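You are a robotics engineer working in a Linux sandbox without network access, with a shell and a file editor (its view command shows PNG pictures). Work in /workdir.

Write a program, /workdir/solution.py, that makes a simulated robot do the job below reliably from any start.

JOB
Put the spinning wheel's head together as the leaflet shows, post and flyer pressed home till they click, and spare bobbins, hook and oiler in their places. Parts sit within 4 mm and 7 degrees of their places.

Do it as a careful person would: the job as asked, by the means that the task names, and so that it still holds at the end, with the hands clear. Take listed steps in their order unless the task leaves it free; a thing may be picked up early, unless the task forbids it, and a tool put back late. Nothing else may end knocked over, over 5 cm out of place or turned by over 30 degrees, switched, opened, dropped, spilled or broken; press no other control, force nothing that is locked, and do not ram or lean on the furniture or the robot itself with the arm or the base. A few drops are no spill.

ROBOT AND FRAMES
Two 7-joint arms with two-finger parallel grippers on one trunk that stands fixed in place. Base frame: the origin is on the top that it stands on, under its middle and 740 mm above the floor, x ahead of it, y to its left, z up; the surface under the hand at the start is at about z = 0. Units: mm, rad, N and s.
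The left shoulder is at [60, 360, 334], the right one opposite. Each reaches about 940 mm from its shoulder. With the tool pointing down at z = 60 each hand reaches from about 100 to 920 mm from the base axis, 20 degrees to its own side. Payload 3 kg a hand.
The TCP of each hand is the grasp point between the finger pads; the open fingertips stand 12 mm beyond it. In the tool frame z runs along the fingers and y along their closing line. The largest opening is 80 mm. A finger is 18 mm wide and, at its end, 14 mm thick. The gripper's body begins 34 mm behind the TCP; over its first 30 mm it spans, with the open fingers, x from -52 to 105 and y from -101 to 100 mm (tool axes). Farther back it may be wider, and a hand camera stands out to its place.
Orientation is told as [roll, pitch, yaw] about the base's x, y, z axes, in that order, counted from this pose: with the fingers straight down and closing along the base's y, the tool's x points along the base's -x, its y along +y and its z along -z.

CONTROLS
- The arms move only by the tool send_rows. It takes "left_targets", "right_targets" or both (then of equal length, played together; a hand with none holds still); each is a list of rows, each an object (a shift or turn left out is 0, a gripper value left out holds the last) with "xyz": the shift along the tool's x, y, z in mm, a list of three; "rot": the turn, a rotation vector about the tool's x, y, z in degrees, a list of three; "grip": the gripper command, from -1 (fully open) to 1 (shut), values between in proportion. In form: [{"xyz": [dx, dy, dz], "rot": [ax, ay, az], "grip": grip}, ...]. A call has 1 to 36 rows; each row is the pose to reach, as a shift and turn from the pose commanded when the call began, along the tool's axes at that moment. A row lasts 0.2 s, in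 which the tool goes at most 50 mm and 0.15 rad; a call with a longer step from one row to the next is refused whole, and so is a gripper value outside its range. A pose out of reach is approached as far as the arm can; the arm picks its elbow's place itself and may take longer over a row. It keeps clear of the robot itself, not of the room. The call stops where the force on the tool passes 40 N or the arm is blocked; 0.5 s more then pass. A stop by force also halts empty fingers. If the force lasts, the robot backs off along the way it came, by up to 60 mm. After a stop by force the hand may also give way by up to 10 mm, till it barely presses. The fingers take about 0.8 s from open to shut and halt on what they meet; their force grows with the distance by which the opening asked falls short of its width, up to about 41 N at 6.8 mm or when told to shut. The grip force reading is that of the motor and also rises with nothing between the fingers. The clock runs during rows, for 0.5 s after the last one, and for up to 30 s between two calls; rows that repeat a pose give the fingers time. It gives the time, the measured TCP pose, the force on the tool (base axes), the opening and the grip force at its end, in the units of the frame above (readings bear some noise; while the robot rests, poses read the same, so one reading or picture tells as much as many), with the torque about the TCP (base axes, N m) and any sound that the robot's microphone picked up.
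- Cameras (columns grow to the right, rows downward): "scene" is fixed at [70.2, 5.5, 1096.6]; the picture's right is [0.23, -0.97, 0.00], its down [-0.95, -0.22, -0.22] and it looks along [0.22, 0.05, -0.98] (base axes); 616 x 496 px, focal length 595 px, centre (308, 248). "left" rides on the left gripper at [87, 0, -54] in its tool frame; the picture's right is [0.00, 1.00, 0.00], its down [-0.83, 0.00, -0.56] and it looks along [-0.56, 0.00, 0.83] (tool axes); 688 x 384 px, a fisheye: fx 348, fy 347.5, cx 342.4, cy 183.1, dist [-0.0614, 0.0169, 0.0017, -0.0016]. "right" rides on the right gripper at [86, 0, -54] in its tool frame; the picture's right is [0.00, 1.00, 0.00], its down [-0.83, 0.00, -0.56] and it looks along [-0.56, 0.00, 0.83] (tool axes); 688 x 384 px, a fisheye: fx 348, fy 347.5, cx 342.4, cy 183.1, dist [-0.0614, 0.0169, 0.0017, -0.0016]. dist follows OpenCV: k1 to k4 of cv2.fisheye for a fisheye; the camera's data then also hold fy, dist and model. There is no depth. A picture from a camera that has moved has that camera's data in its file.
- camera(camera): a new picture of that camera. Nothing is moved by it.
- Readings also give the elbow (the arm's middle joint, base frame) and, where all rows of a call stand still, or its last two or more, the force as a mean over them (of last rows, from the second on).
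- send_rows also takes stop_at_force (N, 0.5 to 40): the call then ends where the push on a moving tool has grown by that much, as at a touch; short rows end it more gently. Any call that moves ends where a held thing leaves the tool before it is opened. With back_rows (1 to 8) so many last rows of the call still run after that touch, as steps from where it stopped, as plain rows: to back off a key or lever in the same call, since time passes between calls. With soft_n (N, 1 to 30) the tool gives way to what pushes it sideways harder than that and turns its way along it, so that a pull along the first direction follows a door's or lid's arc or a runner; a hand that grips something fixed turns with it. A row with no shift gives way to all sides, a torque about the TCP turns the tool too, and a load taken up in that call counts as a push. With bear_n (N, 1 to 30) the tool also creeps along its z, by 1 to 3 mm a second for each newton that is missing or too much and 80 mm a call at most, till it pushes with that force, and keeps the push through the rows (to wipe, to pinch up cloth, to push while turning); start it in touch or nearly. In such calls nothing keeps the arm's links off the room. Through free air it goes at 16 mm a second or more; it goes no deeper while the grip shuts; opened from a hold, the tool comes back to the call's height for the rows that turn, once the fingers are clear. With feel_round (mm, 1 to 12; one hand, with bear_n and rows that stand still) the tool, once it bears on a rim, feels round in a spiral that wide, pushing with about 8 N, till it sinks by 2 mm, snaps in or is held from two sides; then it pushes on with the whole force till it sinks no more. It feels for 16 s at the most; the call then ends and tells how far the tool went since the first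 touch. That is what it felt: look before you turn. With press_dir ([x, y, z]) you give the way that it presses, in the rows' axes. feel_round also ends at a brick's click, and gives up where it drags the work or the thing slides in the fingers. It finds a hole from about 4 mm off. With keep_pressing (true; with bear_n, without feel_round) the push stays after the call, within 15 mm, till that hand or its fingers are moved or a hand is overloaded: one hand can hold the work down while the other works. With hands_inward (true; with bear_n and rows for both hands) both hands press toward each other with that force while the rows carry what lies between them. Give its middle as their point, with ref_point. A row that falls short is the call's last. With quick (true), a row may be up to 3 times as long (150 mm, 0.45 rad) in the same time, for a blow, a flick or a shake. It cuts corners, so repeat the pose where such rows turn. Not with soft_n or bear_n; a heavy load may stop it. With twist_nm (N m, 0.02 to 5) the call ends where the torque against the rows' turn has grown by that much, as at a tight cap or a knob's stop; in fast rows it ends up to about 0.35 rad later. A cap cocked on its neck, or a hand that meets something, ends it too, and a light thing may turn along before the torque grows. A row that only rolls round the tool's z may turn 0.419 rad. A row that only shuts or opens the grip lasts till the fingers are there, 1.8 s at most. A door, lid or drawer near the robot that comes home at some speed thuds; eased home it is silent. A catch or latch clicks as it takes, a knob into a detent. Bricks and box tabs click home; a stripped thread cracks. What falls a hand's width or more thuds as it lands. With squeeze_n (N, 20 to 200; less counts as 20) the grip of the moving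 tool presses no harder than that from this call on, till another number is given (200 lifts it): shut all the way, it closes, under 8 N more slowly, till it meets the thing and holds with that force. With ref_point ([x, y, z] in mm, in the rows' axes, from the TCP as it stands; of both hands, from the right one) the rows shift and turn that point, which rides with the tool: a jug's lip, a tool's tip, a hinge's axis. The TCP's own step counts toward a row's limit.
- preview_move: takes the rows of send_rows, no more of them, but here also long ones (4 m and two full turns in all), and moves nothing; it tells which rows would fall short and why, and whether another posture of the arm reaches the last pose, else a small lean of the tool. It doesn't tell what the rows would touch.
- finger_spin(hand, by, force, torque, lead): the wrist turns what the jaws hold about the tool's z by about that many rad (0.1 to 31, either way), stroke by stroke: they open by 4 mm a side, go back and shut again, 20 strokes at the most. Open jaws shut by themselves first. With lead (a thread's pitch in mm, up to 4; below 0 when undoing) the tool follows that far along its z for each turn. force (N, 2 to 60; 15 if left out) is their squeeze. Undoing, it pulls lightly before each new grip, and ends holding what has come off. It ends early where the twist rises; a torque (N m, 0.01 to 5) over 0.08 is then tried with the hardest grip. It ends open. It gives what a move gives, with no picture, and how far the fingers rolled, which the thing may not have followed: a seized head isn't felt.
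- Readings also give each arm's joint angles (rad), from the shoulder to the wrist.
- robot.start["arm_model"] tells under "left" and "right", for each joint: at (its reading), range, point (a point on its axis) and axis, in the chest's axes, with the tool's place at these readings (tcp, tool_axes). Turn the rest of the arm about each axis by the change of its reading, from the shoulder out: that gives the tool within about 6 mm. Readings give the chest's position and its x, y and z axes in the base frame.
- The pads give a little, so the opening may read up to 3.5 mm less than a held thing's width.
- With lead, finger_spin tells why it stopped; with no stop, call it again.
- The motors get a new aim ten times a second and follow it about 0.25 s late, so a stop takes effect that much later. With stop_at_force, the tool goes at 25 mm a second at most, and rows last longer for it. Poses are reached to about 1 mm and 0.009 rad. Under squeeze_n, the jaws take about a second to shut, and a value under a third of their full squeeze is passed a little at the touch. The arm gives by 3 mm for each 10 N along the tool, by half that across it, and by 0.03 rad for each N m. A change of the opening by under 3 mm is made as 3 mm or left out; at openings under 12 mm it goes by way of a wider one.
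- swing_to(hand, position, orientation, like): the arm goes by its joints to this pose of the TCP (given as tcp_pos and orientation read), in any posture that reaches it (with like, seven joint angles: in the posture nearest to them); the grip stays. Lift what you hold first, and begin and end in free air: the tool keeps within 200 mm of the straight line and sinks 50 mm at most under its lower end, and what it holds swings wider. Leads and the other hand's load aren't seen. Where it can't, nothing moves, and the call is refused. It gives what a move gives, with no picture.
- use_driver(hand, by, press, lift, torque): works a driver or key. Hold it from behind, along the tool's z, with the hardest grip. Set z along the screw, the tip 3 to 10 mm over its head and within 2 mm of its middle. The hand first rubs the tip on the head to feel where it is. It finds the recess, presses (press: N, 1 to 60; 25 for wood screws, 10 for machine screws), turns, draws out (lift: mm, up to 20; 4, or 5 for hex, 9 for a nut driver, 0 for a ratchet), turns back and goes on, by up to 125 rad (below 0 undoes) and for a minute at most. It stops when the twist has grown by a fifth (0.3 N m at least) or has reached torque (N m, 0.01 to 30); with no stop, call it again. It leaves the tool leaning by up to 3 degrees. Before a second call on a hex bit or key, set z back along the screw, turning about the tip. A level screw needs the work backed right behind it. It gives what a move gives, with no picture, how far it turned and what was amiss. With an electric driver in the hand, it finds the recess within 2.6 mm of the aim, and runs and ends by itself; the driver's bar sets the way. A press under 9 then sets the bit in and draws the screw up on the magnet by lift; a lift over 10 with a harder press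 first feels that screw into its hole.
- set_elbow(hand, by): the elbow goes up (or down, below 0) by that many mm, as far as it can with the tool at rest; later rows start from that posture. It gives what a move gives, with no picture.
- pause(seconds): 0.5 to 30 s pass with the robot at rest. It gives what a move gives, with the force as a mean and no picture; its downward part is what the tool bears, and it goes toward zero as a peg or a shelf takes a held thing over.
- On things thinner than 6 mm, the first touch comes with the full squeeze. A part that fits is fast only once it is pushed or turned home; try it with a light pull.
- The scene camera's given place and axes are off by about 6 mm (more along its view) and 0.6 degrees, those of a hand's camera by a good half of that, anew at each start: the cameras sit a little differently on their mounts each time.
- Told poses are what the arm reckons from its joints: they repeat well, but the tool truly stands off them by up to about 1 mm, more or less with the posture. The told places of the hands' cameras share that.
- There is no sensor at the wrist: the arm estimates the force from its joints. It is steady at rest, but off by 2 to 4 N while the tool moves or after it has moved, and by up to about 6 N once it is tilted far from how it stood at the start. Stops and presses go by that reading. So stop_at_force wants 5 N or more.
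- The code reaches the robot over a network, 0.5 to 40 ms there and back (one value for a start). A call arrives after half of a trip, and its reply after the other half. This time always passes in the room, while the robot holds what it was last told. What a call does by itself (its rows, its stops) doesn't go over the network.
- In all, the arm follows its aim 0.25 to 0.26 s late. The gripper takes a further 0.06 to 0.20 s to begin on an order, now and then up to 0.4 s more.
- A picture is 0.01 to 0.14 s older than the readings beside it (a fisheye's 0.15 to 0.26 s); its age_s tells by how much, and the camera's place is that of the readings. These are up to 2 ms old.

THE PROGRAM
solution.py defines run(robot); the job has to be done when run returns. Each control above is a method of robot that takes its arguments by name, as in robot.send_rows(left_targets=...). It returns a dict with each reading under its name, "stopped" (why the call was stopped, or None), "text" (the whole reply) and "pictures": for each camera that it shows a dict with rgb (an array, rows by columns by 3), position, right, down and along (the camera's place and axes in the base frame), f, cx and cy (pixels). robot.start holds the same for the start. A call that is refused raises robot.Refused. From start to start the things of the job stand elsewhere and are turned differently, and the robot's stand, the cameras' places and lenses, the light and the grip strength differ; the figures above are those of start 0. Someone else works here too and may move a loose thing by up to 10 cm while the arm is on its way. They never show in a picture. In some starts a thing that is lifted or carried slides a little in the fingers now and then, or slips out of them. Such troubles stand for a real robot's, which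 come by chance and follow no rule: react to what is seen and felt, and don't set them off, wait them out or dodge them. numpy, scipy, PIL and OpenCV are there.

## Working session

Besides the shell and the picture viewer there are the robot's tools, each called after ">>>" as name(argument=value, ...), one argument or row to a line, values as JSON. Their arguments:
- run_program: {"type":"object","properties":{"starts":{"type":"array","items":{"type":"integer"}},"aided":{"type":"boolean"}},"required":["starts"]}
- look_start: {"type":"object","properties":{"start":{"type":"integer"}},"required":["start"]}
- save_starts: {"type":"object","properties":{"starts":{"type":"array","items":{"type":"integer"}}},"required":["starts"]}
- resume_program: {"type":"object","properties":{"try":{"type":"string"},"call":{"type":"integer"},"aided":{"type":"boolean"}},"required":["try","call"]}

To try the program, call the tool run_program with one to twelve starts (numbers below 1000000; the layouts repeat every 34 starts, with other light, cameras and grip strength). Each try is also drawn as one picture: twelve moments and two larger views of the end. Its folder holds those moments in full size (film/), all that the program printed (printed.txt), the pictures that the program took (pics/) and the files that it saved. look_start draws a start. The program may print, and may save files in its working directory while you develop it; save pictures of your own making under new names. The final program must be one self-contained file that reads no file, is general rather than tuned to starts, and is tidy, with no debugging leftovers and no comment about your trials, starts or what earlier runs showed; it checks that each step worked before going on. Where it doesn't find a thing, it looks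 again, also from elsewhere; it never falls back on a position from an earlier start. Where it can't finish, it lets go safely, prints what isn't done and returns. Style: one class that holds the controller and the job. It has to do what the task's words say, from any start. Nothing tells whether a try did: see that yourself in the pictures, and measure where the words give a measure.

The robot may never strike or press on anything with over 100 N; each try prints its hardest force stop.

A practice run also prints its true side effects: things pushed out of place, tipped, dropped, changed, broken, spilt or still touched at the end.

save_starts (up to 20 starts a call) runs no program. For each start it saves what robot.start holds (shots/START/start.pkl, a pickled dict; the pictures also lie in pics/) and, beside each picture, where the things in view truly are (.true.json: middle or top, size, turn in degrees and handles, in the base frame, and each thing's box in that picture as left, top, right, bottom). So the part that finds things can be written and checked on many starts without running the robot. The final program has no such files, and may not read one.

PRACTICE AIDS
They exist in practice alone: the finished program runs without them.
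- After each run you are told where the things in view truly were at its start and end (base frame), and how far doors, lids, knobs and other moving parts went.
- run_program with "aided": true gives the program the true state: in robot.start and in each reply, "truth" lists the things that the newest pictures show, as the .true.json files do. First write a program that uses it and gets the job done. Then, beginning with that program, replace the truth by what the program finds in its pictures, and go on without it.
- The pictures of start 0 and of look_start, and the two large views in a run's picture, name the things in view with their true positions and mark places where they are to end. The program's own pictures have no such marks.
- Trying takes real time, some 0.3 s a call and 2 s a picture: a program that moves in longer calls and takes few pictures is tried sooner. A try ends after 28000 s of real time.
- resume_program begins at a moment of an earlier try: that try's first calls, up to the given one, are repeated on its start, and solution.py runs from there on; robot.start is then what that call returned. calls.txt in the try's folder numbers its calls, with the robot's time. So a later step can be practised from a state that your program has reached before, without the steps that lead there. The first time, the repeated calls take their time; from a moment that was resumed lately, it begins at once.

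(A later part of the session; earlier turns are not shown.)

>>> run_program(
  starts=[34,37,39,44],
  aided=true,
)

```text
start 34: the program ran to its end; ended at 609 s after 338 calls; force stops 0; side effects: none; picture: runs/021_start34/film.png
truly, at the start (base frame, mm): spinning head base middle [284.0, 15.0, 15.0], turned -171.0 degrees; whorl spindle middle [248.0, 305.0, 47.0], turned -10.0 degrees; leather washer middle [244.0, -182.0, 25.0], turned -177.0 degrees; empty bobbin middle [250.0, -279.0, 46.0], turned -177.0 degrees; tension knob middle [107.0, 211.0, 20.0], turned 160.0 degrees; blue threading hook middle [315.0, 383.0, 61.0], turned -88.0 degrees; yellow oiler middle [429.0, 174.0, 40.0], turned -45.0 degrees; steel bobbin pin middle [396.0, 236.0, 65.0], turned -88.0 degrees; red wool bobbin middle [320.0, -333.0, 63.0], turned -87.0 degrees; steel bobbin pin middle [393.0, 311.0, 65.0], turned -88.0 degrees; green wool bobbin middle [395.0, -330.0, 63.0], turned -87.0 degrees; bearing post middle [304.0, 533.0, 18.0], turned 176.0 degrees; wooden flyer middle [340.0, -225.0, 38.0], turned 90.0 degrees; spinning head leaflet middle [618.0, 8.0, 133.0], turned -89.0 degrees; bobbin board middle [315.0, -263.0, 18.0], turned -87.0 degrees; red chime candle middle [359.0, -510.0, 51.0], turned -90.0 degrees
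truly, at the end (base frame, mm): spinning head base middle [284.0, 16.0, 15.0], turned -171.0 degrees; whorl spindle middle [295.0, 58.0, 124.0], turned -75.0 degrees; leather washer middle [312.0, 61.0, 124.0], turned 97.0 degrees; empty bobbin middle [268.0, 53.0, 123.0], turned 97.0 degrees; tension knob middle [337.0, 65.0, 160.0], turned -160.0 degrees; blue threading hook middle [351.0, -19.0, 61.0], turned -156.0 degrees; yellow oiler middle [406.0, -10.0, 46.0], turned -52.0 degrees; steel bobbin pin middle [188.0, -46.0, 65.0], turned -126.0 degrees; red wool bobbin middle [267.0, -34.0, 73.0], turned 175.0 degrees; steel bobbin pin middle [267.0, -33.0, 65.0], turned -20.0 degrees; green wool bobbin middle [189.0, -46.0, 73.0], turned -171.0 degrees; bearing post middle [337.0, 65.0, 82.0], turned 10.0 degrees; wooden flyer middle [246.0, 50.0, 123.0], turned 13.0 degrees; blue chime base middle [314.0, -850.0, 19.0], turned -90.0 degrees; brass candle cup middle [279.0, -690.0, 28.0], turned -90.0 degrees; steel bell bracket middle [259.0, -1050.0, 39.0], turned -90.0 degrees
5 v54    enter 1 True F (0.1 -0.3 -0.3)
  551 #296 v54       ! stopped in row 24 (left hand): the force on the tool changed by as much as was asked; the commanded pose now lies on the row's line, as far along as t  F (0.3 -0.4 0.5) (-1.4 1.4 1.5)
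  552 #297 v54    let go green bobbin F (0.5 -0.6 0.4) w 50.4 rel (-1.4 0.6 2.9)
  555 #300 v55   fit base (0.4 -0.4 0.1 -0.1 0.0 0.4) sup 0.52 n 2835 err(0.9 -0.9 -1.4) tilt 0 dyaw 0.7
  555 #300 v55   fit green bobbin (0.1 -1.4 1.6 -0.1 -0.4 -0.0) sup 0.75 n 576 err(-0.7 0.5 -0.8) tilt 0
  555 #300 v55   in_place green bobbin True
  555 #300 v55  SEE_TO oiler
  555 #300 v55   TAKE oiler left hold 1 (0.0 0.0 50.0) (-0.3 0.0 -1.0) 24 0.0
  564 #304 v56   fit oiler (-1.4 0.4 0.1 -0.3 -0.2 -0.0) sup 0.82 n 526 err(0.2 1.1 0.1) tilt 0
  570 #308 v56   took w 23.1 (-0.4 0.0 0.1 0.0 0.0 0.0)
  570 #308 v56   PUT left
  574 #311 v57    fit base (-0.3 0.9 0.7 -0.0 0.3 -0.5) sup 0.50 n 1730 err(0.6 0.1 -0.7) tilt 0 dyaw 0.3
  574 #311 v57    fit oiler (-0.6 0.7 -0.5 -0.0 0.3 -0.0) sup 0.76 n 618 err(-0.4 0.7 0.1) tilt 0
  577 #313 v57    enter 1 True F (-0.6 -0.7 1.1)
  579 #315 v57    let go oiler F (0.5 -0.6 1.2) w 23.1 rel (-0.4 0.2 -2.3)
  581 #318 v58   fit base (-0.8 0.3 0.1 -0.1 0.2 -0.1) sup 0.50 n 2047 err(-0.1 0.4 -0.7) tilt 0 dyaw 0.2
  581 #318 v58   fit oiler (-0.1 0.0 -1.1 0.3 0.6 -0.0) sup 0.83 n 421 err(-1.8 0.6 2.2) tilt 0
  581 #318 v58   in_place oiler True
  581 #318 v58  SEE_TO hook
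  581 #318 v58   TAKE hook left hold 10 (3.2 0.0 49.8) (-0.6 0.0 -0.8) 14 12
  588 #322 v59   fit spindle board (1.2 1.7 0.2 0.1 0.0 -0.2) sup 0.86 n 1701 err(-0.5 1.1 0.4) tilt 0 dyaw 0.2
  588 #322 v59   fit hook (0.0 0.1 -0.0 0.0 -0.0 -0.0) sup 0.93 n 275 err(0.1 1.1 -0.4) tilt 0
  593 #326 v59   took w 12.9 (0.1 0.0 0.0 0.0 0.0 0.0)
  593 #326 v59   PUT left
  596 #329 v60    fit base (0.7 -1.7 1.0 -0.1 -0.2 0.1) sup 0.39 n 4131 err(0.6 -1.3 0.3) tilt 0 dyaw 0.3
  596 #329 v60    fit hook (-0.5 0.7 -0.2 0.3 -0.3 0.3) sup 0.67 n 492 err(-0.3 0.1 -0.3) tilt 0
  600 #331 v60    enter 1 True F (1.2 0.7 0.6)
  601 #332 v60    let go hook F (1.4 0.4 0.5) w 12.9 rel (-0.1 0.1 11.6)
  603 #335 v61   fit base (-0.2 -0.1 0.0 0.1 0.1 0.5) sup 0.51 n 3089 err(0.4 -1.4 0.3) tilt 0 dyaw 0.8
  603 #335 v61   fit hook (-0.1 -0.1 -1.6 0.2 0.3 -0.0) sup 0.82 n 255 err(-0.0 -0.1 1.9) tilt 0
  603 #335 v61   in_place hook True
The head is put together.
real 945 cpu 127 {'swing_to': (123, 351), 'camera': (62, 97), 'send_rows': (153, 308)}

start 37: the program ran to its end; ended at 121 s after 45 calls; force stops 0; side effects: none; picture: runs/021_start37/film.png
truly, at the start (base frame, mm): spinning head base middle [333.0, -14.0, 15.0], turned -94.0 degrees; whorl spindle middle [264.0, 294.0, 47.0], turned -12.0 degrees; leather washer middle [286.0, -216.0, 25.0], turned 170.0 degrees; empty bobbin middle [270.0, -312.0, 46.0], turned 170.0 degrees; tension knob middle [440.0, 166.0, 20.0], turned -15.0 degrees; blue threading hook middle [334.0, 370.0, 61.0], turned -90.0 degrees; yellow oiler middle [539.0, 392.0, 40.0], turned 45.0 degrees; steel bobbin pin middle [409.0, 220.0, 65.0], turned -90.0 degrees; red wool bobbin middle [326.0, -381.0, 63.0], turned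 -100.0 degrees; steel bobbin pin middle [409.0, 295.0, 65.0], turned -90.0 degrees; green wool bobbin middle [400.0, -394.0, 63.0], turned -100.0 degrees; bearing post middle [119.0, -12.0, 18.0], turned 92.0 degrees; wooden flyer middle [370.0, -280.0, 38.0], turned 77.0 degrees; spinning head leaflet middle [608.0, -53.0, 133.0], turned -98.0 degrees; spindle parts board middle [331.0, 295.0, 25.0], turned -90.0 degrees; bobbin board middle [336.0, -311.0, 18.0], turned -100.0 degrees
truly, at the end (base frame, mm): spinning head base middle [333.0, -14.0, 15.0], turned -94.0 degrees; whorl spindle middle [264.0, 294.0, 47.0], turned -12.0 degrees; leather washer middle [286.0, -216.0, 25.0], turned 170.0 degrees; empty bobbin middle [270.0, -312.0, 46.0], turned 170.0 degrees; tension knob middle [440.0, 166.0, 20.0], turned -15.0 degrees; blue threading hook middle [334.0, 370.0, 61.0], turned -90.0 degrees; yellow oiler middle [539.0, 392.0, 40.0], turned 45.0 degrees; steel bobbin pin middle [409.0, 220.0, 65.0], turned -90.0 degrees; red wool bobbin middle [326.0, -381.0, 63.0], turned -100.0 degrees; steel bobbin pin middle [409.0, 295.0, 65.0], turned -90.0 degrees; green wool bobbin middle [400.0, -394.0, 63.0], turned -100.0 degrees; bearing post middle [119.0, -12.0, 18.0], turned 92.0 degrees; wooden flyer middle [370.0, -280.0, 38.0], turned 77.0 degrees; brass candle cup middle [279.0, -740.0, 28.0], turned -90.0 degrees; blue chime base middle [314.0, -900.0, 19.0], turned -90.0 degrees; red chime candle middle [359.0, -740.0, 51.0], turned -90.0 degrees
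3 -1.8 -0.0 -0.0 -0.0 -0.3) sup 0.85 n 1839 err(-0.1 0.4 -0.0) tilt 0 dyaw 0.2
   27 #15 v7  fit spindle board (-0.2 0.1 0.0 0.0 0.0 -0.3) sup 0.83 n 3738 err(0.4 0.0 -0.0) tilt 0 dyaw -0.0
   27 #15 v7  fit bobbin board (-0.0 0.5 -0.0 -0.0 -0.0 -0.4) sup 0.83 n 1951 err(0.3 -0.0 0.0) tilt 0 dyaw -0.4
   27 #15 v7  fit red bobbin (-0.4 0.5 0.0 -0.0 -0.0 -0.0) sup 0.69 n 1177 err(0.3 0.6 -0.5) tilt 0
   27 #15 v7  fit green bobbin (-0.4 0.1 0.0 0.0 -0.0 -0.0) sup 0.64 n 1066 err(0.2 0.3 -0.5) tilt 0
   27 #15 v7  find post 8 0.49 (116.8 40.5 18.0) err(0.1 0.1 0.0) tilt 90 0.32 0.27 0.24
   27 #15 v7  find knob 8 0.43 (440.8 165.7 18.0) err(0.8 -0.3 0.0) tilt 0 0.21 0.21 0.21
   27 #15 v7  find oiler 8 0.42 (539.9 391.4 -0.0) err(0.9 -0.6 -0.0) tilt 0 0.12 0.11 0.10
   78 #34 v13  fit base (-0.0 -0.1 0.0 -0.0 -0.0 0.1) sup 0.83 n 5608 err(-0.1 0.3 -0.0) tilt 0 dyaw 0.3
   78 #34 v13  fit spindle board (-0.1 -0.1 -0.0 0.0 0.0 0.0) sup 0.84 n 6735 err(0.3 -0.0 -0.0) tilt 0 dyaw -0.0
   78 #34 v13  fit bobbin board (0.1 0.1 -0.0 -0.0 0.0 0.0) sup 0.82 n 3985 err(0.4 0.1 0.0) tilt 0 dyaw -0.3
   78 #34 v13  fit red bobbin (0.0 -0.1 0.0 -0.0 -0.0 0.0) sup 0.68 n 2274 err(0.3 0.6 -0.5) tilt 0
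   78 #34 v13  fit green bobbin (0.2 -0.2 -0.0 0.0 -0.0 -0.0) sup 0.63 n 1976 err(0.2 -0.0 -0.5) tilt 0
   78 #34 v13  LOCATE post
   78 #34 v13   find post 14 0.45 (117.0 40.3 18.0) err(-0.0 -0.2 0.0) tilt 90 0.29 0.21 0.20
   94 #37 v14   find post 1 0.44 (118.2 40.6 18.0) err(1.2 0.1 -0.0) tilt 90 0.39 0.24 0.19
   94 #37 v14  LOCATE knob
   94 #37 v14   find knob 14 0.38 (440.2 165.1 18.0) err(0.2 -0.9 0.0) tilt 0 0.22 0.15 0.14
  104 #40 v15   find knob 1 0.46 (440.3 164.6 18.0) err(0.3 -1.4 0.0) tilt 0 0.23 0.22 0.20
  104 #40 v15  LOCATE oiler
  104 #40 v15   find oiler 14 0.45 (539.2 392.1 0.0) err(0.2 0.1 0.0) tilt 0 0.12 0.12 0.11
  111 #43 v16   find oiler 1 0.47 (540.1 393.7 0.0) err(1.1 1.7 0.0) tilt 0 0.08 0.08 0.05
  111 #43 v16  SEE_TO post
Setback with the post: no hand can take the post.
Setback with the post: no hand can take the post.
Setback with the post: no hand can take the post.
Setback with the post: no hand can take the post.
Setback with the post: no hand can take the post.
Setback with the post: no hand can take the post.
Stopped: the post could not be put in its place.
Not done: post, spindle, washer, empty bobbin, flyer, knob, inner pin, outer pin, red bobbin, green bobbin, oiler, hook.
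real 218 cpu 53 {'swing_to': (28, 78), 'camera': (17, 30)}

start 39: the program ran to its end; ended at 351 s after 155 calls; force stops 0; side effects: sh bobbin is still touched; picture: runs/021_start39/film.png
truly, at the start (base frame, mm): spinning head base middle [281.0, -82.0, 15.0], turned 179.0 degrees; whorl spindle middle [203.0, 128.0, 47.0], turned -10.0 degrees; leather washer middle [272.0, -394.0, 25.0], turned 178.0 degrees; empty bobbin middle [270.0, -491.0, 46.0], turned 178.0 degrees; tension knob middle [232.0, 294.0, 20.0], turned -43.0 degrees; blue threading hook middle [271.0, 206.0, 61.0], turned -88.0 degrees; yellow oiler middle [482.0, 224.0, 40.0], turned 175.0 degrees; steel bobbin pin middle [351.0, 59.0, 65.0], turned -88.0 degrees; red wool bobbin middle [336.0, -551.0, 63.0], turned -92.0 degrees; steel bobbin pin middle [348.0, 134.0, 65.0], turned -88.0 degrees; green wool bobbin middle [411.0, -553.0, 63.0], turned -92.0 degrees; bearing post middle [358.0, -283.0, 18.0], turned -16.0 degrees; wooden flyer middle [365.0, -445.0, 38.0], turned 85.0 degrees; spinning head leaflet middle [557.0, -133.0, 133.0], turned -91.0 degrees; bobbin board middle [336.0, -481.0, 18.0], turned -92.0 degrees; spindle parts board middle [271.0, 131.0, 25.0], turned -88.0 degrees
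truly, at the end (base frame, mm): spinning head base middle [266.0, -94.0, 15.0], turned 176.0 degrees; whorl spindle middle [286.0, -55.0, 125.0], turned -94.0 degrees; leather washer middle [304.0, -56.0, 124.0], turned 88.0 degrees; empty bobbin middle [242.0, -476.0, 135.0], turned 95.0 degrees; tension knob middle [232.0, 294.0, 20.0], turned -43.0 degrees; blue threading hook middle [270.0, 206.0, 61.0], turned -88.0 degrees; yellow oiler middle [482.0, 224.0, 40.0], turned 175.0 degrees; steel bobbin pin middle [350.0, 59.0, 65.0], turned -88.0 degrees; red wool bobbin middle [337.0, -551.0, 63.0], turned -92.0 degrees; steel bobbin pin middle [348.0, 134.0, 65.0], turned -88.0 degrees; green wool bobbin middle [412.0, -554.0, 63.0], turned -92.0 degrees; bearing post middle [329.0, -58.0, 82.0], turned 176.0 degrees; wooden flyer middle [366.0, -445.0, 38.0], turned 85.0 degrees; bobbin board middle [337.0, -481.0, 18.0], turned -92.0 degrees
.0) sup 0.62 n 859 err(-0.7 -0.4 -0.3) tilt 90
  314 #150 v32   took w 18.8 (0.1 0.0 0.2 0.0 0.0 0.0)
  314 #150 v32   PUT right
Setback with the empty bobbin: there is no clear way there.
  320 #153 v32   PUT right
Setback with the empty bobbin: there is no clear way there.
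  320 #153 v32   DETOUR empty bobbin
Setback with the empty bobbin: there is nowhere to set the empty bobbin down.
  320 #153 v32   PUT right
Setback with the empty bobbin: there is no clear way there.
  320 #153 v32   DETOUR empty bobbin
Setback with the empty bobbin: there is nowhere to set the empty bobbin down.
  320 #153 v32   PUT right
Setback with the empty bobbin: there is no clear way there.
Stopped: the empty bobbin could not be put in its place.
  320 #153 v32  DETOUR empty bobbin
Traceback (most recent call last):
  File "/workdir/my/sol.py", line 853, in swing
    self.note(self.robot.swing_to(
              ~~~~~~~~~~~~~~~~~~~^
  File "/workdir/my/devjob.py", line 35, in f
    r=getattr(s.r,n)(**k)
Refused: it found no way there; nothing moved

During handling of the above exception, another exception occurred:

Traceback (most recent call last):
  File "/workdir/my/log.py", line 51, in work
    try: super().work()
         ~~~~~~~~~~~~^^
  File "/workdir/my/sol.py", line 1768, in work
    step()
    ~~~~^^
  File "/workdir/my/sol.py", line 1021, in park
    self.travel(arm, way)
    ~~~~~~~~~~~^^^^^^^^^^
  File "/workdir/my/sol.py", line 1014, in travel
    self.swing(arm, joints)
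    ~~~~~~~~~~^^^^^^^^^^^^^
  File "/workdir/my/devjob.py", line 47, in swing
    try: super().swing(arm,joints)
         ~~~~~~~~~~~~~^^^^^^^^^^^^
  File "/workdir/my/sol.py", line 859, in swing
    self.swing(arm, (arm.joints + joints) / 2, halvings - 1)
    ~~~~~~~~~~^^^^^^^^^^^^^^^^^^^^^^^^^^^^^^^^^^^^^^^^^^^^^^
TypeError: Dev.swing() takes 3 positional arguments but 4 were given
real 552 cpu 127 {'swing_to': (77, 220), 'camera': (33, 55), 'send_rows': (45, 90)}

start 44: the program ran to its end; ended at 187 s after 95 calls; force stops 0; side effects: sh spindle is still touched; picture: runs/021_start44/film.png
truly, at the start (base frame, mm): spinning head base middle [228.0, 10.0, 15.0], turned -103.0 degrees; whorl spindle middle [264.0, 294.0, 47.0], turned -12.0 degrees; leather washer middle [258.0, -227.0, 25.0], turned -170.0 degrees; empty bobbin middle [277.0, -323.0, 46.0], turned -170.0 degrees; tension knob middle [466.0, 455.0, 20.0], turned 55.0 degrees; blue threading hook middle [334.0, 370.0, 61.0], turned -90.0 degrees; yellow oiler middle [514.0, 378.0, 40.0], turned -72.0 degrees; steel bobbin pin middle [409.0, 220.0, 65.0], turned -90.0 degrees; red wool bobbin middle [354.0, -367.0, 63.0], turned -80.0 degrees; steel bobbin pin middle [409.0, 295.0, 65.0], turned -90.0 degrees; green wool bobbin middle [428.0, -354.0, 63.0], turned -80.0 degrees; bearing post middle [422.0, 76.0, 18.0], turned 119.0 degrees; wooden flyer middle [359.0, -258.0, 38.0], turned 97.0 degrees; spinning head leaflet middle [612.0, -115.0, 133.0], turned -91.0 degrees; spindle parts board middle [331.0, 295.0, 25.0], turned -90.0 degrees; bobbin board middle [339.0, -299.0, 18.0], turned -80.0 degrees
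truly, at the end (base frame, mm): spinning head base middle [226.0, 3.0, 15.0], turned -103.0 degrees; whorl spindle middle [229.0, 192.0, 126.0], turned -14.0 degrees; tension knob middle [466.0, 455.0, 20.0], turned 55.0 degrees; blue threading hook middle [334.0, 370.0, 61.0], turned -90.0 degrees; yellow oiler middle [514.0, 378.0, 40.0], turned -72.0 degrees; steel bobbin pin middle [409.0, 220.0, 65.0], turned -90.0 degrees; steel bobbin pin middle [409.0, 295.0, 65.0], turned -90.0 degrees; bearing post middle [200.0, 71.0, 82.0], turned 77.0 degrees; wooden flyer middle [359.0, -258.0, 38.0], turned 97.0 degrees; spindle parts board middle [332.0, 295.0, 25.0], turned -90.0 degrees; spinning head leaflet middle [612.0, -115.0, 133.0], turned -91.0 degrees
^^^^^^^^^^^^^^^^^^^^^^^^^^^^^^^^^^^^^^^^^^^^
  File "/workdir/my/devjob.py", line 35, in f
    r=getattr(s.r,n)(**k)
           ~~~~~~~~~~~~^^
Refused: it found no way there; nothing moved

During handling of the above exception, another exception occurred:

Traceback (most recent call last):
  File "/workdir/my/log.py", line 51, in work
    try: super().work()
         ~~~~~~~~~~~~^^
  File "/workdir/my/sol.py", line 1763, in work
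    self.see_to(name)
    ~~~~~~~~~~~^^^^^^
  File "/workdir/my/log.py", line 57, in f
    try: return getattr(super(Log,s),name)(*a,**k)
                ~~~~~~~~~~~~~~~~~~~~~~~~~~^^^^^^^^
  File "/workdir/my/sol.py", line 1749, in see_to
    self.assemble(name)
    ~~~~~~~~~~~~~^^^^^^
  File "/workdir/my/sol.py", line 1720, in assemble
    self.put(arm)
    ~~~~~~~~^^^^^
  File "/workdir/my/log.py", line 57, in f
    try: return getattr(super(Log,s),name)(*a,**k)
                ~~~~~~~~~~~~~~~~~~~~~~~~~~^^^^^^^^
  File "/workdir/my/sol.py", line 1667, in put
    views = self.observe(arm, spot(self.place_of(name))) if attempt == 1 else []
            ~~~~~~~~~~~~^^^^^^^^^^^^^^^^^^^^^^^^^^^^^^^^
  File "/workdir/my/log.py", line 57, in f
    try: return getattr(super(Log,s),name)(*a,**k)
                ~~~~~~~~~~~~~~~~~~~~~~~~~~^^^^^^^^
  File "/workdir/my/sol.py", line 1623, in observe
    self.reach(self.viewpoints([other], points, 230, facing=side, partner=arm.joints, beside=arm), beside=True)
    ~~~~~~~~~~^^^^^^^^^^^^^^^^^^^^^^^^^^^^^^^^^^^^^^^^^^^^^^^^^^^^^^^^^^^^^^^^^^^^^^^^^^^^^^^^^^^^^^^^^^^^^^^^^
  File "/workdir/my/sol.py", line 1042, in reach
    if self.go(station, beside):
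       ~~~~~~~^^^^^^^^^^^^^^^^^
  File "/workdir/my/sol.py", line 1032, in go
    self.travel(arm, way or [])
    ~~~~~~~~~~~^^^^^^^^^^^^^^^^
  File "/workdir/my/sol.py", line 1014, in travel
    self.swing(arm, joints)
    ~~~~~~~~~~^^^^^^^^^^^^^
  File "/workdir/my/devjob.py", line 47, in swing
    try: super().swing(arm,joints)
         ~~~~~~~~~~~~~^^^^^^^^^^^^
  File "/workdir/my/sol.py", line 859, in swing
    self.swing(arm, (arm.joints + joints) / 2, halvings - 1)
    ~~~~~~~~~~^^^^^^^^^^^^^^^^^^^^^^^^^^^^^^^^^^^^^^^^^^^^^^
TypeError: Dev.swing() takes 3 positional arguments but 4 were given
real 316 cpu 65 {'swing_to': (38, 100), 'camera': (25, 51), 'send_rows': (32, 49)}
```

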